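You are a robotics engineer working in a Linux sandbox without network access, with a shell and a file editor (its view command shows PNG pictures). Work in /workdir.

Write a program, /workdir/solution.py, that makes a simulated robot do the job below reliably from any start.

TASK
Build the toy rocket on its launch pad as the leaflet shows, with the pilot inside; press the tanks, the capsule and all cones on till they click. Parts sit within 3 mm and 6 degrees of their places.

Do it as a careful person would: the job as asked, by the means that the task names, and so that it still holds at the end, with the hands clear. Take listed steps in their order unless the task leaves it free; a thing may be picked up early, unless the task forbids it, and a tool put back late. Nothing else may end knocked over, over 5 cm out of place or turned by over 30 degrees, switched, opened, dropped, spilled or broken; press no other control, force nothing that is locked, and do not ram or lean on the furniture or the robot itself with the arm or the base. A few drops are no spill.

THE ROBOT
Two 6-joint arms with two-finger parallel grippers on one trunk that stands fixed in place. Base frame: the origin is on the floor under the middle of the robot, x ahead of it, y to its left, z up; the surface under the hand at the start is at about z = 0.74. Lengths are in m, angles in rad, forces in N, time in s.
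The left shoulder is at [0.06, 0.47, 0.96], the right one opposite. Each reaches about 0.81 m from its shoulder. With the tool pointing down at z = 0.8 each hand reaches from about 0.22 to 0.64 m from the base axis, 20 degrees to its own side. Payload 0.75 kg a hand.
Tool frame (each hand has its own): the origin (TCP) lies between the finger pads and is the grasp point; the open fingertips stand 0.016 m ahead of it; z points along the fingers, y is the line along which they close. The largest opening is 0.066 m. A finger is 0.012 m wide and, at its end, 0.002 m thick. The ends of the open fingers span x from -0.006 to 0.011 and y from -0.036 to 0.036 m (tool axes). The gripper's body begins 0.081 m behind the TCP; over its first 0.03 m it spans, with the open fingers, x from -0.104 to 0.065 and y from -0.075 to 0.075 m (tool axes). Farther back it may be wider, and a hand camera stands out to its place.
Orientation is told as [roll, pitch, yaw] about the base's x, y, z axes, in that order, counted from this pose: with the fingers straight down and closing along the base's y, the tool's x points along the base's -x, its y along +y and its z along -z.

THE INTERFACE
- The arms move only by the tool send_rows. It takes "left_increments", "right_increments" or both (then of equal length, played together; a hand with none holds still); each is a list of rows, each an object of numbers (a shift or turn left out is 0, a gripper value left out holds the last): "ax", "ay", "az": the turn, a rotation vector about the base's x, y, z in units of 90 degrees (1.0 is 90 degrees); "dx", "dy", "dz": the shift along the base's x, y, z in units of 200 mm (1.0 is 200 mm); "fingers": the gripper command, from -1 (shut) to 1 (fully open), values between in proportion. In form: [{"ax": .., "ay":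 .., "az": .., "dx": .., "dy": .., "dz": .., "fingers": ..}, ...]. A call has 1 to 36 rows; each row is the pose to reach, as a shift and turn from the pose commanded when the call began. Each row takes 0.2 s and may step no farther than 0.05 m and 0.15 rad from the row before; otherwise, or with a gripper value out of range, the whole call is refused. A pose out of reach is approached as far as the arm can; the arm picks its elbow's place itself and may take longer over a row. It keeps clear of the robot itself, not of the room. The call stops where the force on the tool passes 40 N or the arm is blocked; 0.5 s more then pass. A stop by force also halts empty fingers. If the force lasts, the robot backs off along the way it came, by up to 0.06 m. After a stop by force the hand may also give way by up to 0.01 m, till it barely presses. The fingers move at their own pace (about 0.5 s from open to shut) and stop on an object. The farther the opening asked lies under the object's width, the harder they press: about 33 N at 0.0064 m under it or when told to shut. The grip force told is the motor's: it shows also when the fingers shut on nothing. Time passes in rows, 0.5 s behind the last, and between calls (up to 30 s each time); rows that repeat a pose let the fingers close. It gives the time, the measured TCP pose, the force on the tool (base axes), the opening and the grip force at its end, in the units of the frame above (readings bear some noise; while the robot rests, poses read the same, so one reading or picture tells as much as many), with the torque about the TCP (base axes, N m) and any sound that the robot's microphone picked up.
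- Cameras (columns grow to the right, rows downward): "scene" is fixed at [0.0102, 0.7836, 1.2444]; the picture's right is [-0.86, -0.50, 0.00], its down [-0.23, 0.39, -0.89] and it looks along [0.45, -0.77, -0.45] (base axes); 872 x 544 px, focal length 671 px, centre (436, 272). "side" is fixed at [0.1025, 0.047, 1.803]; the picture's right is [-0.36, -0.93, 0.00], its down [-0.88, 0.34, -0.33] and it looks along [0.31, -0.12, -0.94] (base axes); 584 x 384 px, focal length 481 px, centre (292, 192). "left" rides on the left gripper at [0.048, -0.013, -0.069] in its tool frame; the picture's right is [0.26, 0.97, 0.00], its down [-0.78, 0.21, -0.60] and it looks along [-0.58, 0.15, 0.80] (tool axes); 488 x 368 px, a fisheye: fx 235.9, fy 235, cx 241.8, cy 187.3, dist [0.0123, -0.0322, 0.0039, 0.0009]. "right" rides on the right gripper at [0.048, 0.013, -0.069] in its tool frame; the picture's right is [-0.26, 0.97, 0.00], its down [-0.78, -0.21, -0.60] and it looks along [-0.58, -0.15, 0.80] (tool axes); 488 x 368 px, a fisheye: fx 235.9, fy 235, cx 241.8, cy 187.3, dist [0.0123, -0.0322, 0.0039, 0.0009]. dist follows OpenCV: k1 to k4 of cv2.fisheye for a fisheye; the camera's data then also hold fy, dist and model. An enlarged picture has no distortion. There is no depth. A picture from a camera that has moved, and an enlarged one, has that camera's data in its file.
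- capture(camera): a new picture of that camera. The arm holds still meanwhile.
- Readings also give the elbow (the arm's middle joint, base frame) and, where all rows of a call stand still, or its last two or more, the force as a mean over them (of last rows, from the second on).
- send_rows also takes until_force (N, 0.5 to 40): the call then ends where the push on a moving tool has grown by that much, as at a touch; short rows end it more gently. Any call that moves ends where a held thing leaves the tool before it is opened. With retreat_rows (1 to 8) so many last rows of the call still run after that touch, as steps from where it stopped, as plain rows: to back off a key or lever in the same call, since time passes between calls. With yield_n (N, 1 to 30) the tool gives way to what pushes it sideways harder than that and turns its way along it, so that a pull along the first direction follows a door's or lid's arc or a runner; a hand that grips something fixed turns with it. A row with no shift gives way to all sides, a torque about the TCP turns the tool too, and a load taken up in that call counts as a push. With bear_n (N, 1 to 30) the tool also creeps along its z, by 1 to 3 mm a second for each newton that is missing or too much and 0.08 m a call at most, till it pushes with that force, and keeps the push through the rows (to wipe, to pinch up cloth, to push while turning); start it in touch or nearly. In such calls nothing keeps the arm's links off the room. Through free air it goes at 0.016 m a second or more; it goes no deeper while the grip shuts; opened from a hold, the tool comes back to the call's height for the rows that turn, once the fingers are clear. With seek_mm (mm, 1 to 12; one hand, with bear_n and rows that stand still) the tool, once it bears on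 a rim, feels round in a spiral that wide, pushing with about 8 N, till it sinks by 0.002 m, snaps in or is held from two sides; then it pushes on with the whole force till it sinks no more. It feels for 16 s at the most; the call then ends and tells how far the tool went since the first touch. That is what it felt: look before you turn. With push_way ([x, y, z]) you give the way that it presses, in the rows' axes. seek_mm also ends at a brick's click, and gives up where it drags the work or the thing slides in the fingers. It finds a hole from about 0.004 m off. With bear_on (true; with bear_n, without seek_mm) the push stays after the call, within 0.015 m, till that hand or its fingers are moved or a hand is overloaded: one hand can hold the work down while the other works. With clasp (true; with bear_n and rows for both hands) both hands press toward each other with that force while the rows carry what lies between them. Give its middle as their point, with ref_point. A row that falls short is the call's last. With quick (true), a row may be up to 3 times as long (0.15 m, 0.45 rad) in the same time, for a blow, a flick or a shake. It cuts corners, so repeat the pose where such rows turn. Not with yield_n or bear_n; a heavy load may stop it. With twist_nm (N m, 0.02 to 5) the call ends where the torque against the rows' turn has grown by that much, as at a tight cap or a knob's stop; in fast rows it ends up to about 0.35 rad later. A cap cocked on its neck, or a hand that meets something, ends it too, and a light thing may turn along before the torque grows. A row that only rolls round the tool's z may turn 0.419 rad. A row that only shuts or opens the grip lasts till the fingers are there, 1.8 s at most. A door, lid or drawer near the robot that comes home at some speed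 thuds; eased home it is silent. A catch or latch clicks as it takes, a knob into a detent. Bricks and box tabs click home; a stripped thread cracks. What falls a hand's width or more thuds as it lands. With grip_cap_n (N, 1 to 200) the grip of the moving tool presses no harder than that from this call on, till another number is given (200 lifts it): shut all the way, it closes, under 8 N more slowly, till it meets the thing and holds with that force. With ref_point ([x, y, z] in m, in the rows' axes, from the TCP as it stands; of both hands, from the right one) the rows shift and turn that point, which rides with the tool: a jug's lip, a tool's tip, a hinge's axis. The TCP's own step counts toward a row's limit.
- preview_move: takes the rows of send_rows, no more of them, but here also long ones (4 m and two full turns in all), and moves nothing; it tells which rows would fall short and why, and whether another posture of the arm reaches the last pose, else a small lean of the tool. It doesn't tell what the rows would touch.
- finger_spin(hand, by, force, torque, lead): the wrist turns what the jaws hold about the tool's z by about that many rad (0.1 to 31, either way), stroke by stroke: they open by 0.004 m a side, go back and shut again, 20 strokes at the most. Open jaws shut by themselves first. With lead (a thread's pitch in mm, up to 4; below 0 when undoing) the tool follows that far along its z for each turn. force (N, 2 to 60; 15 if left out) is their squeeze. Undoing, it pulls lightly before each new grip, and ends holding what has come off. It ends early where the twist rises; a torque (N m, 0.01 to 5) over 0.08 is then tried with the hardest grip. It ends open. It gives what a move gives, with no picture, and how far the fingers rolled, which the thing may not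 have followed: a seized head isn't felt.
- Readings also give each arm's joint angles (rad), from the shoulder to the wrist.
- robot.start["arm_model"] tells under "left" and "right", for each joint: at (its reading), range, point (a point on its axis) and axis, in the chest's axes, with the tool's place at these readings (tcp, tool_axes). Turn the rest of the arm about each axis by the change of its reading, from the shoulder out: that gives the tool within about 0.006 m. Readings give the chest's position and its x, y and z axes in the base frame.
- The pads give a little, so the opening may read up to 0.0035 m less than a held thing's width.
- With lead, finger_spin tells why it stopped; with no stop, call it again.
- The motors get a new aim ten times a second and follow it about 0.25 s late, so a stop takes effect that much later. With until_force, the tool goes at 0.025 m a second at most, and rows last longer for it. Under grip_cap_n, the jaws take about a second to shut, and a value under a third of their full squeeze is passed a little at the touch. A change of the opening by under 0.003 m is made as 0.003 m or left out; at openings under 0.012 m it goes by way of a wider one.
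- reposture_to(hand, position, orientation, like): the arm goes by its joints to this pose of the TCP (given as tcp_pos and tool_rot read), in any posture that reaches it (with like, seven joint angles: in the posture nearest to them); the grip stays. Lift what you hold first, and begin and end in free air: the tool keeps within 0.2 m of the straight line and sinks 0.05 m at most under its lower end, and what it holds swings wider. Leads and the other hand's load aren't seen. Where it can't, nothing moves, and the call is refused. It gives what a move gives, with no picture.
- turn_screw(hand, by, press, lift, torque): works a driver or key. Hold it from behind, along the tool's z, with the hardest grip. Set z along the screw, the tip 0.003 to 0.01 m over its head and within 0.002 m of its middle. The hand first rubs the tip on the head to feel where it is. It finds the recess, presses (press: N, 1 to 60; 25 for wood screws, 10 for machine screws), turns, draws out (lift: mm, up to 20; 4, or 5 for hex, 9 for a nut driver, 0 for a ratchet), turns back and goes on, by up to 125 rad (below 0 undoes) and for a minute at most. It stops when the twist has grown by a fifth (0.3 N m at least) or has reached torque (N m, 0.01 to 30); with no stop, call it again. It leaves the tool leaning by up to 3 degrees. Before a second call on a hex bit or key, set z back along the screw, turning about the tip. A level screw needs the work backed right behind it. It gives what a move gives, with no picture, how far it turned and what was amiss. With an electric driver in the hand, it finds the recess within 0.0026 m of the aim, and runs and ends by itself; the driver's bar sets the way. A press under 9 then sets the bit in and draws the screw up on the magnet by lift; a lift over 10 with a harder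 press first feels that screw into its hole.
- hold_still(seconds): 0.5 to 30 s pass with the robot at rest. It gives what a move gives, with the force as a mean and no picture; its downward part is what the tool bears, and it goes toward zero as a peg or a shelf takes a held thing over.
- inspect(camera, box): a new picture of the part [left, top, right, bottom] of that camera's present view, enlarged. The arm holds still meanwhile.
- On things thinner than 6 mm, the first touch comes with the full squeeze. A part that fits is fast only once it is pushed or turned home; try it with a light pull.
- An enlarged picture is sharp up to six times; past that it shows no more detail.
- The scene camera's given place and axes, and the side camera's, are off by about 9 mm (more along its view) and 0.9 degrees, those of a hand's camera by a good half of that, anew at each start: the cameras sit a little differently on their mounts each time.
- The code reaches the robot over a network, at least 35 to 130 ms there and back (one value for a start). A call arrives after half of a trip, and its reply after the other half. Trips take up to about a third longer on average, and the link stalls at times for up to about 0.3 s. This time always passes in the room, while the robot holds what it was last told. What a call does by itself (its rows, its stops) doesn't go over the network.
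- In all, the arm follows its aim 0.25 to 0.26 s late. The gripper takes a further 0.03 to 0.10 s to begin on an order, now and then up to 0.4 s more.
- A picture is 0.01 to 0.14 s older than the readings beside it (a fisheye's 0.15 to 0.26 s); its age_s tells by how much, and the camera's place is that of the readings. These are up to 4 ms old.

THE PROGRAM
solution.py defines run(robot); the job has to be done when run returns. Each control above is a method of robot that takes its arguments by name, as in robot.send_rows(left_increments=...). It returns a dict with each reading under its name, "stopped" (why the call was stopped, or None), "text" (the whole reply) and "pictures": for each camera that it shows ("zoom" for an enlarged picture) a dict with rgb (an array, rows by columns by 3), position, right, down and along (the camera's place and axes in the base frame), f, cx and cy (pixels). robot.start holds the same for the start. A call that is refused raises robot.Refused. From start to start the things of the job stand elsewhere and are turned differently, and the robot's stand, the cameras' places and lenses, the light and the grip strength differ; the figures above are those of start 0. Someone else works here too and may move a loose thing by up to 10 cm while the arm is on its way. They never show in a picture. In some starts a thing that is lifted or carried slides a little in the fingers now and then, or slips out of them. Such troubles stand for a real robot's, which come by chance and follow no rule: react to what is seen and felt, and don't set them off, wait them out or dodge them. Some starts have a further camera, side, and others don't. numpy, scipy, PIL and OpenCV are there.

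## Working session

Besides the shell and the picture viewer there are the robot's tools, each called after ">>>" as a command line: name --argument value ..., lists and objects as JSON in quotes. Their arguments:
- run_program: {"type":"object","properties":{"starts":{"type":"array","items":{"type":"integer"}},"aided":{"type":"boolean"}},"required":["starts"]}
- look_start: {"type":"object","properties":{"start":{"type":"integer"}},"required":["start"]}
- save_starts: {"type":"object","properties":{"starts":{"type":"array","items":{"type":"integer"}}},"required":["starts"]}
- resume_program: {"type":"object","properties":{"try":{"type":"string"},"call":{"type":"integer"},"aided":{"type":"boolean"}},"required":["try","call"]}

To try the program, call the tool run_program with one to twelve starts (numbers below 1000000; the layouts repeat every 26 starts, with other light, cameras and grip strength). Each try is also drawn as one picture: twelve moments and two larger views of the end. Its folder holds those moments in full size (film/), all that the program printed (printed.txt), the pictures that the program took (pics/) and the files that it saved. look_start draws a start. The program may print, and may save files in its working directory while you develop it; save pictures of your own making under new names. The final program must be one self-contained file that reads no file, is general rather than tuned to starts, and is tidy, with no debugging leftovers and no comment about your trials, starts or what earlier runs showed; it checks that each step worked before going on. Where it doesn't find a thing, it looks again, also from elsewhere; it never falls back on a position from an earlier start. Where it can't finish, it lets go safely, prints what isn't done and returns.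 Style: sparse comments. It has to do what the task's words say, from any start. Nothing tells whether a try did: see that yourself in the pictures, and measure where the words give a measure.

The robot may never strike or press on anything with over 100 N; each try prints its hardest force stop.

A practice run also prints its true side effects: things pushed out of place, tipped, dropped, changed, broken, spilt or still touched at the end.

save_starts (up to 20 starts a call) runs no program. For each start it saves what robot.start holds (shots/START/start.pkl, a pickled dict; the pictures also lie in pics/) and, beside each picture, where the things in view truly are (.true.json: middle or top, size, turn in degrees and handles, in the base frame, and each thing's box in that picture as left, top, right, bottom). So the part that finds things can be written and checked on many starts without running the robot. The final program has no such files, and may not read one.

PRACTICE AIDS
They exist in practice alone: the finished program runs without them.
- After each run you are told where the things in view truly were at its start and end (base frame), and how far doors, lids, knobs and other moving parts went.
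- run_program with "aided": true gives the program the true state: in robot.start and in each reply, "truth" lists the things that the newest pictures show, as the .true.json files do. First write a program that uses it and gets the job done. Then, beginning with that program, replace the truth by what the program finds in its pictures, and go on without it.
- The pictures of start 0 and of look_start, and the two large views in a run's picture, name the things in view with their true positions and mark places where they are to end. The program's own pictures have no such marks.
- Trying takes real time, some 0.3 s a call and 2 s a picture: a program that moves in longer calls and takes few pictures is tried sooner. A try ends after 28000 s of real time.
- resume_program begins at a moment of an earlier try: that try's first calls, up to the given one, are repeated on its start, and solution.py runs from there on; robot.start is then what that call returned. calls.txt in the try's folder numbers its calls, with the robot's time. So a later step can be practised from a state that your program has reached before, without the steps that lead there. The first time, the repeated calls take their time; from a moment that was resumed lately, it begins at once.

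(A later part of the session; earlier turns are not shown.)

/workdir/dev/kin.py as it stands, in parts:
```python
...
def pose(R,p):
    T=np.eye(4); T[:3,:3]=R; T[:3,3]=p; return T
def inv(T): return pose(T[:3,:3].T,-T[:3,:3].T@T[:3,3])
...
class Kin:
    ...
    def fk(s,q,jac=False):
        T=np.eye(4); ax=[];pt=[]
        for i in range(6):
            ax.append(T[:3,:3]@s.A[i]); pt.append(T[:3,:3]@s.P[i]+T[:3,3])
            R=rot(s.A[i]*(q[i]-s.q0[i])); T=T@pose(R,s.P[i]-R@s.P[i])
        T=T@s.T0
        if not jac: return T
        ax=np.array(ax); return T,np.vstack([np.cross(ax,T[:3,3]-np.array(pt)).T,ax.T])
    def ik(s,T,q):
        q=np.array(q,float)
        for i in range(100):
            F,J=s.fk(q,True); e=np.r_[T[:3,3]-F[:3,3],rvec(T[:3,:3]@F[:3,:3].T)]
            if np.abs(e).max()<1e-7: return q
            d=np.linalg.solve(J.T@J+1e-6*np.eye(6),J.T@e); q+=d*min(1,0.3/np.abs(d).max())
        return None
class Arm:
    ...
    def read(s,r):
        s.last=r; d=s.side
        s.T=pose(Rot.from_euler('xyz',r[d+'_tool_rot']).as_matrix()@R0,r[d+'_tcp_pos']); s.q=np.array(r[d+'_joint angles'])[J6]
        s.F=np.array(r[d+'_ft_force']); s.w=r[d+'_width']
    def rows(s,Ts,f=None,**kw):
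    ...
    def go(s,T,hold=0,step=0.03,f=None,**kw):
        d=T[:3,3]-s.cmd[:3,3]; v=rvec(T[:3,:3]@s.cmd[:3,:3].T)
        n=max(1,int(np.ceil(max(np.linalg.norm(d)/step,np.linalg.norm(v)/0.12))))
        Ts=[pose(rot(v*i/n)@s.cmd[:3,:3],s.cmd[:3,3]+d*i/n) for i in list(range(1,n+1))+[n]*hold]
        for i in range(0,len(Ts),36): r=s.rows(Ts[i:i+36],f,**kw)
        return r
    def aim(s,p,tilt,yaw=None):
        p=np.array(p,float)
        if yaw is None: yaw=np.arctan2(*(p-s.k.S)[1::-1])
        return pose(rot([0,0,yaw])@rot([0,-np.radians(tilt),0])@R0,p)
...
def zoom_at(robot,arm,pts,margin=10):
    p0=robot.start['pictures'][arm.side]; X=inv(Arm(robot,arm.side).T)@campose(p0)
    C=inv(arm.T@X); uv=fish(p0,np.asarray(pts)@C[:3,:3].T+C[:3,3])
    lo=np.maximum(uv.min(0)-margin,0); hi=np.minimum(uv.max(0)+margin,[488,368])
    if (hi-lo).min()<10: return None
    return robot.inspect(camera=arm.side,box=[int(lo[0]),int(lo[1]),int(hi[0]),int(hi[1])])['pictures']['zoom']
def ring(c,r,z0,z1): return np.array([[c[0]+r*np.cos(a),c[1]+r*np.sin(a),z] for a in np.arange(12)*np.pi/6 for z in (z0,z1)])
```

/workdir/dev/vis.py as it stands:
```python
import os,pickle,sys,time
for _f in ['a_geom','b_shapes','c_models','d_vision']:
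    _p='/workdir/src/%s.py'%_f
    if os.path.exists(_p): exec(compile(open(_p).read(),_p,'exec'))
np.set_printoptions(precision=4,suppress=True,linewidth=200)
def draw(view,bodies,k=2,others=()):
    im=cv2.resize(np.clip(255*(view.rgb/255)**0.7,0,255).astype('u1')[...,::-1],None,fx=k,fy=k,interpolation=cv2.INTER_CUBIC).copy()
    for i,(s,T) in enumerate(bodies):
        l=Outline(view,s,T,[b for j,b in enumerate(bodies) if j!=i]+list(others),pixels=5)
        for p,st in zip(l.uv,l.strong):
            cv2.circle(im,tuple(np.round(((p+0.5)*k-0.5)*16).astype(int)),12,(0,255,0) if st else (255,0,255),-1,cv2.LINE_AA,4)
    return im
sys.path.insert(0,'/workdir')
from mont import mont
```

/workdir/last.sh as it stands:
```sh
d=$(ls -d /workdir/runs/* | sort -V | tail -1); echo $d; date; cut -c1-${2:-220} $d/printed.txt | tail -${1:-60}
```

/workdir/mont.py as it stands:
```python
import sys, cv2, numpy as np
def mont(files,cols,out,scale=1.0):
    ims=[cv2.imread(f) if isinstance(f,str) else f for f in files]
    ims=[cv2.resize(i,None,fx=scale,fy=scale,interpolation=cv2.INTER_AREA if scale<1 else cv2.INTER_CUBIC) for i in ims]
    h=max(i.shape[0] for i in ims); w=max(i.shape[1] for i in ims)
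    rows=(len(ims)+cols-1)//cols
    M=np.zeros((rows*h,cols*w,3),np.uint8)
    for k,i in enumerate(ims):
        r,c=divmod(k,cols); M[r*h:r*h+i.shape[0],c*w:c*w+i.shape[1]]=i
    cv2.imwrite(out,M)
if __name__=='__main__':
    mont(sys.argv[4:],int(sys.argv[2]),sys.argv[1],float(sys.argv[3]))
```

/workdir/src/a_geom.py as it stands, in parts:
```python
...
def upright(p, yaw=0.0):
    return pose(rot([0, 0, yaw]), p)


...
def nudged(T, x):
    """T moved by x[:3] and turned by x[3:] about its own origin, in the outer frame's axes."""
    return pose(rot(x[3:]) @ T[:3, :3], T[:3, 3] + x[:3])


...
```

View /workdir/v/a.png

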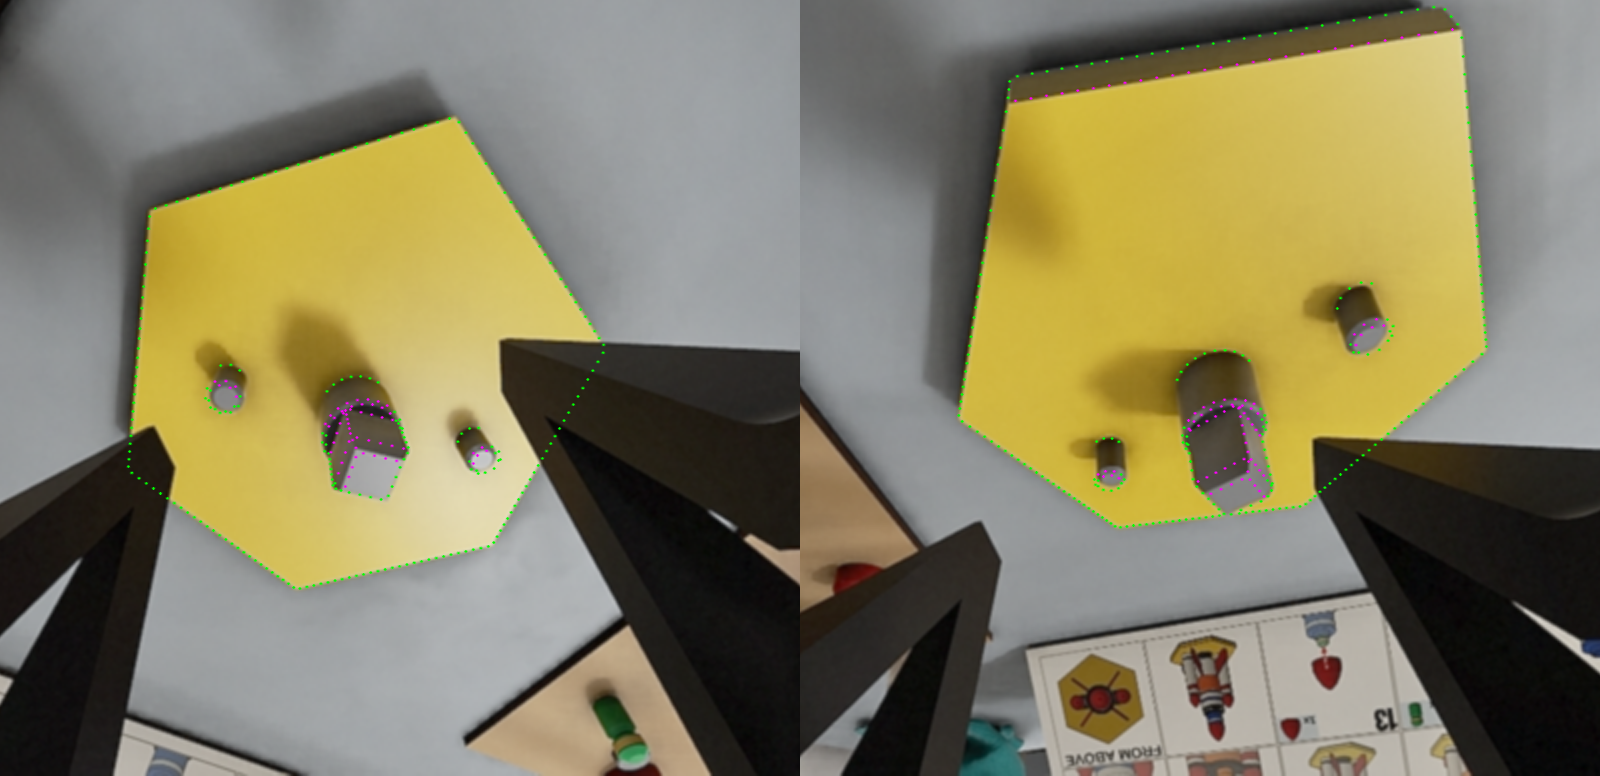

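```bash
cd /workdir/dev; cat > t_err.py <<'E'
from vis import *
import kin
log=pickle.load(open('pad3.pkl','rb')); st=pickle.load(open('/workdir/shots/3/start.pkl','rb')); k=kin.Kin(st,'right')
X=inv(log[24]['T'])@log[24]['told']; print(X)
tick=2*np.pi/4096
for l in log[:24]:
    e=gap(l['C']@inv(X),l['told']@inv(X)); qt=k.ik(l['C']@inv(X),l['q'])
    print((e[:3]*1000).round(1),(e[3:]/DEG).round(2),l['q'].round(2),((qt-l['q'])/DEG).round(1) if qt is not None else None)
q0=k.ik(log[24]['cmd'],log[24]['q']); e0=gap(log[24]['C']@inv(X),log[24]['told']@inv(X))
for l in log[24:73]:
    e=gap(l['C']@inv(X),l['told']@inv(X))-e0; qc=k.ik(l['cmd'],l['q']); qr=k.ik(l['told']@inv(X),l['q']); qt=k.ik(l['C']@inv(X),l['q'])
    if l is log[24]: qt0=qt; qr0=qr
    print(((qc-q0)/tick).round().astype(int),((qr-qr0)/tick).round().astype(int),((qt-qt0)/tick).round().astype(int),(e[:3]*1000).round(1),(e[3:]/DEG).round(2))
E
python3 t_err.py
```

```text
[[-0.2572 -0.7756 -0.5764  0.0473]
 [ 0.9663 -0.2067 -0.1532  0.0121]
 [-0.0003 -0.5964  0.8027 -0.0699]
 [ 0.      0.      0.      1.    ]]
[ 3.9 -3.1  4.5] [ 1.24  3.34 -0.31] [ 0.83  0.58  1.48  0.    1.08 -0.01] [-1.9  0.3 -1.5  3.6  2.6 -3.2]
[ 3.1 -2.7  4.6] [1.43 3.41 0.  ] [ 0.84  0.38  1.58  0.    1.19 -0.  ] [-2.   0.4 -1.4  3.7  2.5 -3.4]
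[ 3.4 -5.2  4.8] [ 0.74  3.23 -0.22] [ 0.87  0.61  1.43 -0.01  1.12  0.93] [-1.9  0.2 -1.3  3.1  2.8 -3.1]
[ 3.2 -5.1  4.9] [0.64 3.39 0.09] [ 0.94  0.46  1.46 -0.01  1.24  1.  ] [-1.9  0.2 -1.4  3.1  2.7 -3.1]
[ 2.  -0.9  4.5] [ 1.35  3.42 -0.24] [ 0.81  0.61  1.43  0.01  1.12 -0.94] [-1.7  0.4 -1.6  3.7  2.6 -3. ]
[ 1.7 -0.3  4.2] [1.71 3.7  0.2 ] [ 0.74  0.46  1.45  0.01  1.25 -1.  ] [-1.8  0.7 -2.   3.8  2.9 -3.2]
[ 4.8 -5.4  3.7] [ 0.42  2.57 -0.76] [ 0.83  0.43  1.8   0.01  0.67 -0.01] [-1.9 -0.1 -1.1  3.6  2.6 -3.3]
[ 3.7 -4.   3.3] [ 0.66  2.75 -0.38] [ 0.84  0.2   1.88  0.01  0.8  -0.01] [-2.   0.1 -1.2  3.7  2.5 -3.4]
[ 3.6 -8.7  2.6] [-0.55  3.02 -1.05] [ 0.98  0.52  1.63 -0.3   0.9   1.21] [-1.8 -0.1 -1.   3.4  2.6 -3.3]
[ 2.8 -7.3  2.3] [-0.67  3.21 -0.43] [ 1.06  0.37  1.63 -0.28  1.07  1.25] [-1.8  0.  -1.2  3.2  2.5 -3.4]
[ 3.8 -0.8  6.8] [ 2.06  2.55 -0.16] [ 0.69  0.52  1.63  0.3   0.9  -1.23] [-1.7  0.1 -1.1  3.7  2.6 -3. ]
[3.2 0.2 6.9] [2.46 2.61 0.23] [ 0.61  0.38  1.63  0.29  1.08 -1.26] [-1.9  0.4 -1.5  3.8  2.7 -2.9]
[ 6.8 -8.4  2.1] [-0.15  1.88 -1.4 ] [ 0.84  0.31  2.07  0.    0.24 -0.01] [-1.9 -0.4 -0.5  4.8  2.4 -4.5]
[ 4.9 -7.1  1.5] [ 0.21  1.99 -0.9 ] [ 0.84  0.05  2.15  0.    0.43 -0.01] [-2.  -0.3 -0.6  4.3  1.9 -4.1]
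[  4.9 -12.9   1.6] [-1.54  2.29 -2.08] [ 1.11  0.48  1.77 -0.7   0.81  1.63] [-1.8 -0.3 -0.6  3.5  2.2 -3.4]
[  3.6 -11.2   0.9] [-1.59  2.77 -1.67] [ 1.2   0.34  1.76 -0.62  1.    1.58] [-1.7 -0.3 -0.8  3.4  2.3 -3.4]
[ 6.8 -0.7  9.6] [ 2.84  1.54 -0.28] [ 0.58  0.48  1.77  0.7   0.82 -1.63] [-1.9 -0.  -1.   3.4  2.7 -2.7]
[ 5.6 -0.2  9.9] [3.17 1.46 0.1 ] [ 0.48  0.34  1.76  0.61  1.   -1.59] [-1.8  0.2 -1.1  3.6  2.7 -2.8]
[15.6 -6.4  9.4] [ 1.74 -1.43 -2.47] [ 0.83  0.27  2.28  3.07  0.21 -3.07] [-1.8 -0.6 -0.   2.1  1.7 -1.6]
[ 9.  -0.5  7.7] [ 1.85 -1.15 -1.6 ] [ 0.84 -0.02  2.38  2.98 -0.   -2.98] [ -0.8  -0.4  -0.2  24.4   1.7 -23.6]
[ 3.  -4.3 -2.2] [ 0.37  2.83 -0.71] [ 1.23  0.51  1.86  2.05 -0.88 -1.09] [-1.5 -0.6 -0.2  3.4  1.6 -3.1]
[ 2.9 -2.2 -2.7] [ 0.28  3.06 -0.36] [ 1.33  0.36  1.86  2.19 -1.04 -1.21] [-1.5 -0.4 -0.4  3.4  1.3 -3.1]
[  9.1 -11.3   0.4] [-0.36  1.83 -3.07] [ 0.88  0.2   2.23  0.16 -0.08 -0.14] [ -1.7  -0.5  -0.2  12.4   2.1 -11. ]
[ 6.2 -9.1 -0.3] [-1.04  0.82 -1.94] [ 0.85  0.13  2.24 -0.11 -0.    0.1 ] [ -1.   -0.5  -0.1 -18.8   2.   19.4]
[0 0 0 0 0 0] [0 0 0 0 0 0] [0 0 0 0 0 0] [0. 0. 0.] [0. 0. 0.]
[4 0 0 0 0 0] [ 3  2 -4  2  4  1] [ 3  2 -4  2  3  0] [ 0.4  0.1 -0. ] [ 0.01 -0.01  0.01]
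[8 0 0 0 0 0] [ 6  2 -5  3  3  0] [ 6  2 -5  3  3  1] [ 0.3  0.  -0.1] [-0.02 -0.04  0.01]
[12  0  0  0  0  0] [10  4 -9  5  5  0] [ 10   5 -10   5   5   1] [ 0.5  0.3 -0.1] [-0.05 -0.05  0.  ]
[16  0  0  0  0  0] [ 15   6 -13   5   7   0] [ 15   7 -13   5  10   0] [ 0.3 -0.4  0.1] [-0.23 -0.04 -0.07]
[12  0  0  0  0  0] [ 16   6 -13   5   3   0] [ 15   7 -13   5   3   0] [ 0.6  0.2 -0.2] [-0.07 -0.05  0.03]
[8 0 0 0 0 0] [ 14   7 -13   5   6   0] [ 14   7 -13   4   5   1] [ 0.6  0.1 -0.2] [-0.07 -0.07  0.04]
[4 0 0 0 0 0] [ 10   6 -11   5   4   0] [ 12   7 -12   3   4   1] [-0.2  1.2 -0.1] [-0.04 -0.19  0.25]
[0 0 0 0 0 0] [  8   7 -12   5   5   0] [  8   8 -12   3   5   1] [ 0.5  0.2 -0.3] [-0.04 -0.09 -0.02]
[-4  0  0  0  0  0] [ 2  6 -8  3  0  0] [ 3  7 -8  2  1  2] [-0.4  0.5 -0.2] [-0.05 -0.1   0.06]
[-8  0  0  0  0  0] [-1  6 -6  3  6  0] [-1  7 -7  2  6  1] [ 0.3  0.2 -0.1] [ 0.05 -0.02 -0.02]
[-4  0  0  0  0  0] [-1  6 -7  3  1  0] [-1  7 -7  2  1  2] [ 0.3  0.1 -0.3] [ 0.   -0.06 -0.01]
[0 0 0 0 0 0] [ 0  6 -6  4  4  2] [ 0  7 -7  4  3  2] [ 0.5 -0.  -0.2] [ 0.04  0.   -0.03]
[0 4 0 0 0 0] [ 0  6 -7  5  4  0] [ 0  7 -7  4  3  1] [ 0.2  0.2 -0.2] [ 0.02 -0.03  0.03]
[0 8 0 0 0 0] [ 1  7 -7  5  0  0] [ 1  8 -7  4  1  1] [ 0.3  0.1 -0.2] [-0.   -0.06 -0.03]
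[ 0 12  0  0  0  0] [ 1 10 -7  7  1  0] [ 0 11 -7  7  1  1] [ 0.2  0.1 -0.3] [ 0.01 -0.03  0.  ]
[ 0 16  0  0  0  0] [ 0 16 -8  9  2  0] [ 0 17 -8  9  2  1] [-0.   0.2  0.1] [ 0.02 -0.   -0.02]
[ 0 12  0  0  0  0] [ 1 16 -8 10  5  0] [ 0 17 -8 10  5  0] [0.1 0.2 0.1] [ 0.06  0.03 -0.05]
[0 8 0 0 0 0] [ 1 16 -8  9  5  0] [ 1 16 -8  8  5  0] [-0.1  0.3  0.3] [0.04 0.02 0.01]
[0 4 0 0 0 0] [ 1 16 -8  7  4  0] [ 1 17 -9  6  4  1] [0.2 0.4 0.2] [ 0.05 -0.02 -0.04]
[0 0 0 0 0 0] [ 1 16 -8  5  5  2] [ 1 16 -8  5  4  2] [0.1 0.3 0. ] [ 0.05  0.05 -0.03]
[ 0 -4  0  0  0  0] [ 1 15 -8  5  6  2] [ 1 16 -9  5  6  2] [0.  0.4 0.1] [ 0.06  0.06 -0.02]
[ 0 -8  0  0  0  0] [ 1  9 -8  3  4  2] [ 1 10 -9  2  4  3] [ 0.2  0.3 -0.4] [ 0.02 -0.04 -0.05]
[ 0 -4  0  0  0  0] [ 1  8 -9  2  4  2] [ 1 10 -9  1  4  4] [ 0.2  0.3 -0.5] [ 0.01 -0.07 -0.05]
[0 0 0 0 0 0] [ 1  8 -8  4  4  2] [ 1  9 -9  3  4  4] [ 0.2  0.3 -0.3] [ 0.03 -0.06 -0.02]
[0 0 4 0 0 0] [ 1  9 -8  4  3  3] [ 1  9 -8  3  3  4] [ 0.3  0.1 -0. ] [ 0.02 -0.08 -0.01]
[0 0 8 0 0 0] [ 2  8 -6  6  3  3] [ 1  9 -7  6  3  4] [ 0.3  0.2 -0.2] [ 0.   -0.05 -0.04]
[ 0  0 12  0  0  0] [ 2  8  4  7 -1  3] [ 1  8  3  7 -1  3] [0.2 0.3 0.4] [ 0.05 -0.01 -0.03]
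[ 0  0 16  0  0  0] [2 9 5 9 0 2] [1 8 5 9 0 3] [0.2 0.2 0.4] [ 0.07 -0.01 -0.05]
[ 0  0 12  0  0  0] [ 2  8  5 10  2  3] [ 1  8  5 10  3  3] [-0.   0.3  0.3] [ 0.05  0.02 -0.06]
[0 0 8 0 0 0] [2 8 6 7 1 2] [2 8 5 7 1 2] [-0.2  0.4  0.3] [ 0.02  0.02 -0.08]
[0 0 4 0 0 0] [ 2  8 -1  7  5  2] [2 8 0 7 4 2] [-0.1 -0.1  0.1] [ 0.04  0.09 -0.02]
[0 0 0 0 0 0] [ 2  8 -2  5  4  3] [ 2  8 -3  5  4  3] [0.1 0.5 0.1] [ 0.02  0.01 -0.04]
[ 0  0 -4  0  0  0] [ 2  8 -8  4  5  2] [ 2  8 -7  3  4  3] [ 0.3 -0.2 -0.1] [ 0.01 -0.01 -0.01]
[ 0  0 -8  0  0  0] [  2   8 -17   4   7   2] [  2  10 -18   3   8   4] [ 0.2  0.3 -0.6] [-0.04 -0.1  -0.05]
[ 0  0 -4  0  0  0] [  2   7 -16   4   5   2] [  2  10 -18   3   6   4] [ 0.6  0.4 -0.7] [-0.01 -0.1  -0.07]
[0 0 0 0 0 0] [  2   8 -14   5   4   3] [  2  10 -16   3   5   5] [ 0.5  0.4 -0.5] [-0.03 -0.14 -0.07]
[0 0 0 4 0 0] [  2   8 -14   5   4   3] [  2  10 -15   3   4   5] [ 0.4  0.3 -0.6] [-0.04 -0.15 -0.06]
[0 0 0 8 0 0] [  2   8 -14   5   4   3] [  2  10 -15   4   4   5] [ 0.4  0.3 -0.6] [-0.03 -0.14 -0.06]
[ 0  0  0 12  0  0] [  2   8 -14  14   3   3] [  2  10 -15  13   5   5] [ 0.5 -0.  -0.3] [-0.08 -0.09 -0.04]
[ 0  0  0 16  0  0] [  2   8 -14  14   3   3] [  2   9 -15  13   4   5] [ 0.5  0.2 -0.4] [-0.01 -0.08 -0.02]
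[ 0  0  0 12  0  0] [  2   8 -14  14   3   3] [  2  10 -14  12   4   5] [ 0.6  0.2 -0.4] [-0.02 -0.1  -0.02]
[0 0 0 8 0 0] [  2   8 -13  13   7   3] [  2   9 -14  12   7   4] [ 0.4  0.3 -0.2] [ 0.   -0.05  0.03]
[0 0 0 4 0 0] [  2   7 -12   9   2   3] [  2   9 -14   8   3   5] [ 0.7  0.4 -0.5] [-0.01 -0.12 -0.03]
[0 0 0 0 0 0] [  2   7 -11   6   2   3] [  2  10 -13   5   2   5] [ 0.4  0.3 -0.8] [-0.04 -0.14 -0.06]
[ 0  0  0 -4  0  0] [  2   8 -12   5   2   3] [  2   9 -12   3   2   5] [ 0.6  0.1 -0.5] [-0.02 -0.14 -0.03]
[ 0  0  0 -8  0  0] [  2   7 -10   0   2   3] [  2   9 -11  -1   2   5] [ 0.3  0.2 -0.7] [-0.02 -0.1  -0.08]
[ 0  0  0 -4  0  0] [  2   7 -10   0   2   3] [  2   9 -11  -1   2   5] [ 0.4  0.1 -0.6] [-0.03 -0.13 -0.05]
[0 0 0 0 0 0] [  2   7 -10   3   4   3] [  2   9 -10   2   4   4] [ 0.5  0.3 -0.3] [ 0.01 -0.1   0.01]
```

```bash
cd /workdir; cat > solution.py <<'E'
import sys; sys.path.insert(0,'/workdir/dev')
from kin import *
def run(robot):
    a=Arm(robot,'right'); tick=2*np.pi/4096; log=[]
    T=a.aim([0.42,-0.10,0.90],20); a.go(T,hold=2); q0=a.k.ik(T,a.q)
    def sh(d): return pose(T[:3,:3],T[:3,3]+np.array(d))
    def show(tag):
        qc=a.k.ik(a.cmd,a.q); qr=a.k.ik(a.T,a.q)
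        print(tag,((a.q-qc)/tick).round().astype(int),((a.T[:3,3]-a.cmd[:3,3])*1000).round(1),a.F)
    show('arrive')
    for i in range(6): a.go(T); show('zero')
    for i in range(8): a.go(sh([0,0,1e-5*(i+1)])); show('tiny')
    for i in range(5): a.rows([sh([0,0,1e-5*k]) for k in range(10)]); show('tiny10')
    for i in range(6):
        a.go(sh([0,0,0.02])); a.go(T,step=0.005); show('down5')
    for i in range(6):
        a.go(sh([0,0,0.02])); a.go(T,step=0.0015); show('down1.5')
    for i in range(5):
        a.go(sh([0,0,0.02])); a.go(T,step=0.02,hold=4); show('down20')
    for i in range(5):
        a.go(sh([0,0,0.02])); a.go(T,step=0.005,until_force=20); show('uf')
    for i in range(4):
        a.go(sh([0,0,-0.02])); a.go(T,step=0.005); show('up5')
    rng=np.random.default_rng(0)
    for i in range(8):
        a.go(sh(rng.normal(0,0.01,3)))
        a.rows([a.k.fk(q0+(-1)**k*tick*np.array([8,16,10,6,6,8])*(1-k/10)) for k in range(11)]); show('dither')
E
```

```text
(no output)
```

>>> run_program --starts '[3]'

```text
start 3: the program ran to its end; ended at 130 s after 88 calls; force stops 0; side effects: none; picture: runs/007_start3/film.png
truly, at the start (base frame, m): launch pad middle [0.394, -0.096, 0.768], turned -73.0 degrees; engine bell middle [0.27, 0.284, 0.755], turned 154.0 degrees; tail section middle [0.322, 0.217, 0.773], turned -90.0 degrees; rocket fin middle [0.334, -0.291, 0.777], turned -107.0 degrees; rocket fin middle [0.298, -0.406, 0.777], turned -107.0 degrees; rocket fin middle [0.383, -0.307, 0.777], turned -107.0 degrees; rocket fin middle [0.347, -0.421, 0.777], turned -107.0 degrees; side booster middle [0.517, -0.308, 0.805], turned -107.0 degrees; side booster middle [0.457, -0.499, 0.805], turned -107.0 degrees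; booster yoke middle [0.447, -0.391, 0.763], turned -107.0 degrees; toy pilot middle [0.464, 0.122, 0.762], turned 157.0 degrees; fuel tank middle [0.322, 0.129, 0.774], turned -90.0 degrees; booster cone middle [0.454, -0.289, 0.761], turned -107.0 degrees; booster cone middle [0.368, -0.49, 0.761], turned 138.0 degrees; oxygen tank middle [0.511, 0.342, 0.767], turned -12.0 degrees; adapter cone middle [0.436, 0.274, 0.761], turned -16.0 degrees
truly, at the end (base frame, m): launch pad middle [0.394, -0.096, 0.768], turned -73.0 degrees; engine bell middle [0.27, 0.284, 0.755], turned 154.0 degrees; tail section middle [0.322, 0.217, 0.773], turned -90.0 degrees; rocket fin middle [0.334, -0.291, 0.777], turned -107.0 degrees; rocket fin middle [0.298, -0.406, 0.777], turned -107.0 degrees; rocket fin middle [0.383, -0.307, 0.777], turned -107.0 degrees; rocket fin middle [0.347, -0.421, 0.777], turned -107.0 degrees; side booster middle [0.517, -0.308, 0.805], turned -107.0 degrees; side booster middle [0.457, -0.499, 0.805], turned -107.0 degrees; booster yoke middle [0.447, -0.391, 0.763], turned -107.0 degrees; toy pilot middle [0.464, 0.122, 0.762], turned 157.0 degrees; fuel tank middle [0.322, 0.129, 0.774], turned -90.0 degrees; booster cone middle [0.454, -0.289, 0.761], turned -107.0 degrees; booster cone middle [0.368, -0.49, 0.761], turned 138.0 degrees; oxygen tank middle [0.511, 0.342, 0.767], turned -12.0 degrees; adapter cone middle [0.436, 0.274, 0.761], turned -16.0 degrees
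 -6.9] [-4.  -3.9 -0.3]
tiny [-5 -1 15  3 -9 -5] [-1.5 -5.8 -6.9] [-2.7 -3.8 -0.4]
tiny [-5 -1 15  3 -9 -5] [-1.5 -5.7 -6.9] [-3.7 -4.4  0.5]
tiny [-5 -1 15  3 -9 -5] [-1.5 -5.6 -6.8] [-3.3 -2.6  0.3]
tiny10 [-5  0 15  3 -5 -5] [-1.9 -5.8 -6.9] [-3.1 -5.1 -0.7]
tiny10 [-5  0 12  3 -4 -5] [-1.6 -5.3 -6.2] [-6.6 -5.7 -0.1]
tiny10 [-5  0 11  3 -3 -5] [-1.5 -5.1 -6. ] [-3.7 -4.7 -0.5]
tiny10 [-5  0 11  3 -3 -5] [-1.4 -4.8 -5.8] [-3.5 -3.3 -0.5]
tiny10 [-5  2 10  3 -3 -5] [-1.1 -4.5 -5.9] [-1.3 -2.2  1.1]
down5 [-3 -1  1  2  0 -5] [ 1.2 -2.   0.5] [2.1 2.  2.4]
down5 [-3 -1  0  2  0 -5] [ 1.7 -1.9  0.3] [1.8 0.7 2.9]
down5 [-3 -1  1  2  0 -5] [ 1.5 -1.6 -0.4] [0.4 1.1 3.2]
down5 [-3 -1 -2  2  2 -5] [ 1.7 -1.4  0.8] [2.  0.3 2.9]
down5 [-3 -1  0  2  0 -4] [ 1.4 -1.5  0.7] [1.1 0.9 2.8]
down5 [-3 -2  2  1  0 -3] [ 1.1 -1.8  0.6] [0.8 1.2 3.9]
down1.5 [-3 -1  1  1  0 -3] [ 1.1 -1.7  0.3] [1.  0.3 2.9]
down1.5 [-2 -1  1  1  0 -3] [ 1.2 -1.4  0.3] [1.5 0.9 3.8]
down1.5 [-2 -1  2  1  0 -3] [ 1.  -1.6  0.2] [0.8 0.5 2.5]
down1.5 [-2 -2  2  1  0 -3] [ 0.6 -1.8  0.1] [0.5 0.3 3.8]
down1.5 [-2  0 -2  1  0 -3] [ 1.1 -0.9  0.3] [0.4 0.7 3.1]
down1.5 [-2 -1  1  1  0 -3] [ 1.1 -1.1  0. ] [1.6 0.8 2.8]
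down20 [-2 -3  6  1 -2 -3] [-0.3 -2.   0. ] [1.2 2.6 3.5]
down20 [-2 -2  1  1  0 -3] [ 0.6 -1.3  0.9] [1.6 1.1 3.2]
down20 [-2 -1  1  1  0 -3] [ 0.5 -1.1  0.2] [1.7 0.9 1.6]
down20 [-2 -1  1  1  0 -3] [ 0.7 -1.3 -0.1] [1.7 1.3 2.8]
down20 [-2 -2  2  1  0 -3] [ 0.5 -1.4  0.3] [1.5 1.4 3.3]
uf [-2 -1  2  1 -2 -3] [ 0.7 -1.3 -0.3] [1.6 1.8 2.8]
uf [-2 -2  2  1  0 -3] [ 0.6 -1.5  0.7] [1.  1.3 3. ]
uf [-2 -2  2  1  0 -3] [ 0.8 -1.2  0.6] [0.7 0.9 2.3]
uf [-2 -2  2  1  0 -3] [ 0.4 -1.5  0.4] [1.6 1.7 3. ]
uf [-2 -2  1  1  0 -3] [ 0.7 -1.2  0.9] [1.8 0.8 2.7]
up5 [-2 13 17  1 -5 -3] [ -4.8  -6.6 -18. ] [-0.3 -0.8 -4.4]
up5 [-2 13 17  1 -5 -3] [ -5.   -6.6 -18.5] [-0.6 -0.9 -4.9]
up5 [-2 14 15  1 -4 -3] [ -4.5  -6.3 -18.2] [-0.9 -1.2 -4.1]
up5 [-2 14 15  2 -4 -3] [ -4.1  -6.  -18.4] [-0.9  0.2 -4.2]
dither [-1  8 10  1 -5 -2] [ -2.5  -3.7 -11.6] [ 1.7  0.9 -1.5]
dither [-2  5 11  2 -6 -4] [-1.6 -3.8 -9. ] [ 1.4  2.3 -0.8]
dither [-2  8  6  3 -2 -4] [ -2.   -3.4 -10.3] [-0.1  1.2  0.1]
dither [ 0  4  8  6 -6 -5] [-2.4 -0.7 -6.3] [2.1 2.9 0.3]
dither [-2  0 12  1 -2 -1] [-2.4 -4.9 -6.6] [-3.3 -3.7 -0.8]
dither [-1  2 11 -1 -5 -4] [-2.1 -4.  -7.5] [ 0.8 -1.  -0.5]
dither [-2 10  9  1 -9 -3] [ -0.7  -2.4 -10.5] [ 6.4  5.6 -2.4]
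dither [-2  6  8  0 -3 -1] [-1.4 -3.6 -9.1] [-1.4 -0.1 -0.4]
```

```bash
cd /workdir; ./last.sh 40 | head -32
```

```text
/workdir/runs/007_start3
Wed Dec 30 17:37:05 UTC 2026
tiny [-5 -1 15  3 -9 -5] [-1.5 -5.6 -6.8] [-3.3 -2.6  0.3]
tiny10 [-5  0 15  3 -5 -5] [-1.9 -5.8 -6.9] [-3.1 -5.1 -0.7]
tiny10 [-5  0 12  3 -4 -5] [-1.6 -5.3 -6.2] [-6.6 -5.7 -0.1]
tiny10 [-5  0 11  3 -3 -5] [-1.5 -5.1 -6. ] [-3.7 -4.7 -0.5]
tiny10 [-5  0 11  3 -3 -5] [-1.4 -4.8 -5.8] [-3.5 -3.3 -0.5]
tiny10 [-5  2 10  3 -3 -5] [-1.1 -4.5 -5.9] [-1.3 -2.2  1.1]
down5 [-3 -1  1  2  0 -5] [ 1.2 -2.   0.5] [2.1 2.  2.4]
down5 [-3 -1  0  2  0 -5] [ 1.7 -1.9  0.3] [1.8 0.7 2.9]
down5 [-3 -1  1  2  0 -5] [ 1.5 -1.6 -0.4] [0.4 1.1 3.2]
down5 [-3 -1 -2  2  2 -5] [ 1.7 -1.4  0.8] [2.  0.3 2.9]
down5 [-3 -1  0  2  0 -4] [ 1.4 -1.5  0.7] [1.1 0.9 2.8]
down5 [-3 -2  2  1  0 -3] [ 1.1 -1.8  0.6] [0.8 1.2 3.9]
down1.5 [-3 -1  1  1  0 -3] [ 1.1 -1.7  0.3] [1.  0.3 2.9]
down1.5 [-2 -1  1  1  0 -3] [ 1.2 -1.4  0.3] [1.5 0.9 3.8]
down1.5 [-2 -1  2  1  0 -3] [ 1.  -1.6  0.2] [0.8 0.5 2.5]
down1.5 [-2 -2  2  1  0 -3] [ 0.6 -1.8  0.1] [0.5 0.3 3.8]
down1.5 [-2  0 -2  1  0 -3] [ 1.1 -0.9  0.3] [0.4 0.7 3.1]
down1.5 [-2 -1  1  1  0 -3] [ 1.1 -1.1  0. ] [1.6 0.8 2.8]
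down20 [-2 -3  6  1 -2 -3] [-0.3 -2.   0. ] [1.2 2.6 3.5]
down20 [-2 -2  1  1  0 -3] [ 0.6 -1.3  0.9] [1.6 1.1 3.2]
down20 [-2 -1  1  1  0 -3] [ 0.5 -1.1  0.2] [1.7 0.9 1.6]
down20 [-2 -1  1  1  0 -3] [ 0.7 -1.3 -0.1] [1.7 1.3 2.8]
down20 [-2 -2  2  1  0 -3] [ 0.5 -1.4  0.3] [1.5 1.4 3.3]
uf [-2 -1  2  1 -2 -3] [ 0.7 -1.3 -0.3] [1.6 1.8 2.8]
uf [-2 -2  2  1  0 -3] [ 0.6 -1.5  0.7] [1.  1.3 3. ]
uf [-2 -2  2  1  0 -3] [ 0.8 -1.2  0.6] [0.7 0.9 2.3]
uf [-2 -2  2  1  0 -3] [ 0.4 -1.5  0.4] [1.6 1.7 3. ]
uf [-2 -2  1  1  0 -3] [ 0.7 -1.2  0.9] [1.8 0.8 2.7]
up5 [-2 13 17  1 -5 -3] [ -4.8  -6.6 -18. ] [-0.3 -0.8 -4.4]
up5 [-2 13 17  1 -5 -3] [ -5.   -6.6 -18.5] [-0.6 -0.9 -4.9]
```

```bash
cd /workdir/dev; cat > t_cal.py <<'E'
from vis import *
import kin
from scipy.optimize import least_squares
log=pickle.load(open('pad3.pkl','rb')); st=pickle.load(open('/workdir/shots/3/start.pkl','rb')); k=kin.Kin(st,'right')
X=inv(log[24]['T'])@log[24]['told']
L=log[:25]
for l in L: l['qr']=k.ik(l['told']@inv(X),l['q'])
def feats(q):
    T,J=k.fk(q,True); 
    up=0.306*np.sin(q[1]+0.196); fo=np.sin(q[1]+q[2]); A=J[3:].T; z=T[:3,2]
    tq=lambda i:np.cross(z,[0,0,-1])@A[i]
    return up/0.306,fo,tq(1),tq(3),tq(4)
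def model(p,q):
    u,f,t1,t3,t4=feats(q)
    d=p[:6]+np.array([0,p[12]*u+p[13]*f+p[14]*t1,p[15]*f+p[16]*t1,p[17]*t3,p[18]*t4,0])
    return k.fk(q+d)@X@nudged(np.eye(4),p[6:12])
def res(p):
    W=upright([0.394+p[19],-0.096+p[20],0.74+p[22]],-73*DEG+p[21])
    r=[gap(inv(model(p,l['qr']))@W,l['fit'])*np.r_[[1/0.0003]*3,[1/0.002]*3] for l in L]
    return np.r_[np.concatenate(r),p/np.r_[[0.05]*6,[0.004]*3,[0.01]*3,[0.03]*7,0.0005,0.0005,0.01,0.002]]
s=least_squares(res,np.zeros(23)); p=s.x; sd=np.sqrt(np.diag(np.linalg.inv(s.jac.T@s.jac)))
for n,a,b,u in [('off',0,6,DEG),('camp',6,9,MM),('camr',9,12,DEG),('sag',12,19,DEG),('pad',19,23,MM)]: print(n,(p[a:b]/u).round(2),(sd[a:b]/u).round(2))
r=res(p)[:6*len(L)].reshape(-1,6)*np.r_[[0.3]*3,[0.002/DEG]*3]; print(r.std(0),np.abs(r).max(0))
E
python3 t_cal.py; cd ..; cat > solution.py <<'E'
import sys; sys.path.insert(0,'/workdir/dev')
from kin import *
def run(robot):
    A={s:Arm(robot,s) for s in ('left','right')}; log=[]; L=A['left']; R=A['right']
    def keep(a,tag,z): log.append(dict(tag=tag,side=a.side,q=a.q.copy(),T=a.T.copy(),w=a.w,pic=z,TL=L.T.copy(),TR=R.T.copy(),wl=L.w,wr=R.w))
    def look(a,tag,c,r,z0,z1,m=16): keep(a,tag,zoom_at(robot,a,ring(c,r,z0,z1),m))
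    L.go(L.aim([0.25,0.45,0.95],0))
    # fingers against the table
    for a,p in ((R,[0.42,-0.12,0.86]),(L,[0.36,0.47,0.85])):
        a.go(a.aim([p[0]-0.05,p[1]-0.05,0.97],0)); a.go(a.aim(p,0),hold=1)
        for f in (1,0.5,0,-0.5,-1):
            a.go(a.cmd,f=f,hold=2); keep(a,'fing',robot.inspect(camera=a.side,box=[60,70,428,368])['pictures']['zoom'])
            keep(a,'fingf',robot.capture(camera=a.side)['pictures'][a.side])
        a.go(a.cmd,f=1); a.go(a.aim([0.3,p[1]*0.5+np.sign(p[1])*0.15,0.97],0))
    # right looks at the left gripper
    for yaw in (-np.pi/4,np.pi/4,-3*np.pi/4):
        L.go(L.aim([0.33,0.08,0.93],0,yaw-np.pi/4+np.pi/2*0),hold=1) if False else None
    R.go(R.aim([0.33,-0.10,0.95],50,np.pi/2),hold=1)
    for yaw in (0,-np.pi/2,np.pi/2):
        L.go(L.aim([0.33,0.08,0.93],0,yaw),hold=1); R.read(L.last)
        keep(R,'grip',zoom_at(robot,R,ring([0.33,0.08],0.11,0.90,1.08),10))
        keep(R,'grip',zoom_at(robot,R,ring([0.33,0.08],0.05,0.90,1.02),10))
    R.go(R.aim([0.3,-0.3,0.97],0)); L.go(L.aim([0.3,0.3,0.97],0))
    items=[(L,'tail',[0.322,0.217],0.054),(L,'fuel',[0.322,0.129],0.056),(L,'bell',[0.27,0.284],0.025),(L,'oxy',[0.511,0.342],0.042),(L,'adapter',[0.436,0.274],0.03),(L,'pilot',[0.464,0.122],0.032),
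      (L,'capsule',[0.404,0.137],0.035),(L,'nose',[0.50,0.16],0.04),
      (R,'pad',[0.394,-0.096],0.05),(R,'fin',[0.334,-0.291],0.062),(R,'fin',[0.298,-0.406],0.062),(R,'yoke',[0.447,-0.391],0.02),(R,'cone',[0.368,-0.49],0.03),(R,'booster',[0.517,-0.308],0.119)]
    for a,n,c,h in items:
        az=np.arctan2(*(np.array(c)-a.k.S[:2])[::-1])
        for tilt,dy,back,up in ((0,-0.8,0.0,0.045),(0,0.8,0.0,0.045),(22,0,0.05,0.045)):
            d=np.array([np.cos(az+dy),np.sin(az+dy),0]); p=np.array([*c,max(0.746+h+up,0.845)])-d*back
            if n=='yoke' or n=='cone': p[2]=0.86; p[0]-=0.03
            up_=a.cmd.copy(); up_[2,3]=0.93; a.go(up_)
            a.go(a.aim([p[0],p[1],0.93],tilt,az+dy)); a.go(a.aim(p,tilt,az+dy),hold=1)
            look(a,n,c,0.055 if n in('yoke','nose','capsule') else 0.03,0.746,0.746+h)
        if n=='nose': L.go(L.aim([0.35,0.3,0.97],0))
    pickle.dump(log,open('log.pkl','wb'))
E
```

```text
off [-1.62 -1.3   0.79  3.34  1.82 -2.85] [0.06 0.34 0.24 0.02 0.02 0.56]
camp [-1.09  4.51 -2.01] [0.49 0.35 0.3 ]
camr [-0.31  0.2   0.03] [0.04 0.34 0.45]
sag [ 0.05  1.6   0.67 -1.21 -0.63  0.12  0.38] [0.14 0.28 0.14 0.25 0.13 0.1  0.07]
pad [-1.37 -1.54  2.6   0.45] [0.46 0.45 1.69 0.68]
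[0.4493 0.2487 0.289  0.1681 0.2621 0.2678] [1.1842 0.4946 0.8634 0.5697 1.0657 0.8684]
```

>>> run_program --starts '[3]'

```text
start 3: the program ran to its end; ended at 279 s after 220 calls; force stops 0; side effects: none; picture: runs/008_start3/film.png
truly, at the start (base frame, m): launch pad middle [0.394, -0.096, 0.768], turned -73.0 degrees; engine bell middle [0.27, 0.284, 0.755], turned 154.0 degrees; tail section middle [0.322, 0.217, 0.773], turned -90.0 degrees; rocket fin middle [0.334, -0.291, 0.777], turned -107.0 degrees; rocket fin middle [0.298, -0.406, 0.777], turned -107.0 degrees; rocket fin middle [0.383, -0.307, 0.777], turned -107.0 degrees; rocket fin middle [0.347, -0.421, 0.777], turned -107.0 degrees; side booster middle [0.517, -0.308, 0.805], turned -107.0 degrees; side booster middle [0.457, -0.499, 0.805], turned -107.0 degrees; booster yoke middle [0.447, -0.391, 0.763], turned -107.0 degrees; toy pilot middle [0.464, 0.122, 0.762], turned 157.0 degrees; fuel tank middle [0.322, 0.129, 0.774], turned -90.0 degrees; booster cone middle [0.454, -0.289, 0.761], turned -107.0 degrees; booster cone middle [0.368, -0.49, 0.761], turned 138.0 degrees; oxygen tank middle [0.511, 0.342, 0.767], turned -12.0 degrees; adapter cone middle [0.436, 0.274, 0.761], turned -16.0 degrees
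truly, at the end (base frame, m): launch pad middle [0.394, -0.096, 0.768], turned -73.0 degrees; engine bell middle [0.27, 0.284, 0.755], turned 154.0 degrees; tail section middle [0.322, 0.217, 0.773], turned -90.0 degrees; rocket fin middle [0.334, -0.291, 0.777], turned -107.0 degrees; rocket fin middle [0.298, -0.406, 0.777], turned -107.0 degrees; rocket fin middle [0.383, -0.307, 0.777], turned -107.0 degrees; rocket fin middle [0.347, -0.421, 0.777], turned -107.0 degrees; side booster middle [0.517, -0.308, 0.805], turned -107.0 degrees; side booster middle [0.457, -0.499, 0.805], turned -107.0 degrees; booster yoke middle [0.447, -0.391, 0.763], turned -107.0 degrees; toy pilot middle [0.464, 0.122, 0.762], turned 157.0 degrees; fuel tank middle [0.322, 0.129, 0.774], turned -90.0 degrees; booster cone middle [0.454, -0.289, 0.761], turned -107.0 degrees; booster cone middle [0.368, -0.49, 0.761], turned 138.0 degrees; oxygen tank middle [0.511, 0.342, 0.767], turned -12.0 degrees; adapter cone middle [0.436, 0.274, 0.761], turned -16.0 degrees
```

```bash
cd /workdir
python3 - <<'E'
import pickle,cv2,numpy as np
from mont import mont
log=pickle.load(open('runs/008_start3/log.pkl','rb'))
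g=lambda l:(255*(l['pic']['rgb'][...,::-1]/255)**0.7).astype('u1')
print([(i,l['tag'],round(l['pic']['f'])) for i,l in enumerate(log) if l['pic']])
mont([g(log[i]) for i in (0,4,8,20,21,23)],3,'v/a.png',1.1)
sel=[i for i,l in enumerate(log) if l['tag'] in('tail','pad','fin')]
mont([g(log[i]) for i in sel],4,'v/b.png',0.95)
E
```

```text
[(0, 'fing', 136), (1, 'fingf', 236), (2, 'fing', 136), (3, 'fingf', 236), (4, 'fing', 136), (5, 'fingf', 236), (6, 'fing', 136), (7, 'fingf', 236), (8, 'fing', 136), (9, 'fingf', 236), (10, 'fing', 136), (11, 'fingf', 236), (12, 'fing', 136), (13, 'fingf', 236), (14, 'fing', 136), (15, 'fingf', 236), (16, 'fing', 136), (17, 'fingf', 236), (18, 'fing', 136), (19, 'fingf', 236), (20, 'grip', 297), (21, 'grip', 688), (22, 'grip', 297), (23, 'grip', 688), (24, 'grip', 296), (25, 'grip', 693), (26, 'tail', 718), (27, 'tail', 702), (28, 'tail', 732), (29, 'fuel', 704), (30, 'fuel', 690), (31, 'fuel', 718), (32, 'bell', 814), (33, 'bell', 813), (34, 'bell', 896), (35, 'oxy', 747), (36, 'oxy', 752), (37, 'oxy', 800), (38, 'adapter', 784), (39, 'adapter', 776), (40, 'adapter', 873), (41, 'pilot', 790), (42, 'pilot', 788), (43, 'pilot', 855), (44, 'capsule', 431), (45, 'capsule', 427), (46, 'capsule', 509), (47, 'nose', 411), (48, 'nose', 409), (49, 'nose', 490), (50, 'pad', 681), (51, 'pad', 684), (52, 'pad', 730), (53, 'fin', 664), (54, 'fin', 661), (55, 'fin', 686), (56, 'fin', 673), (57, 'fin', 680), (58, 'fin', 672), (59, 'yoke', 537), (60, 'yoke', 538), (61, 'yoke', 635), (62, 'cone', 832), (63, 'cone', 887), (64, 'cone', 1004), (65, 'booster', 623), (66, 'booster', 623), (67, 'booster', 529)]
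```

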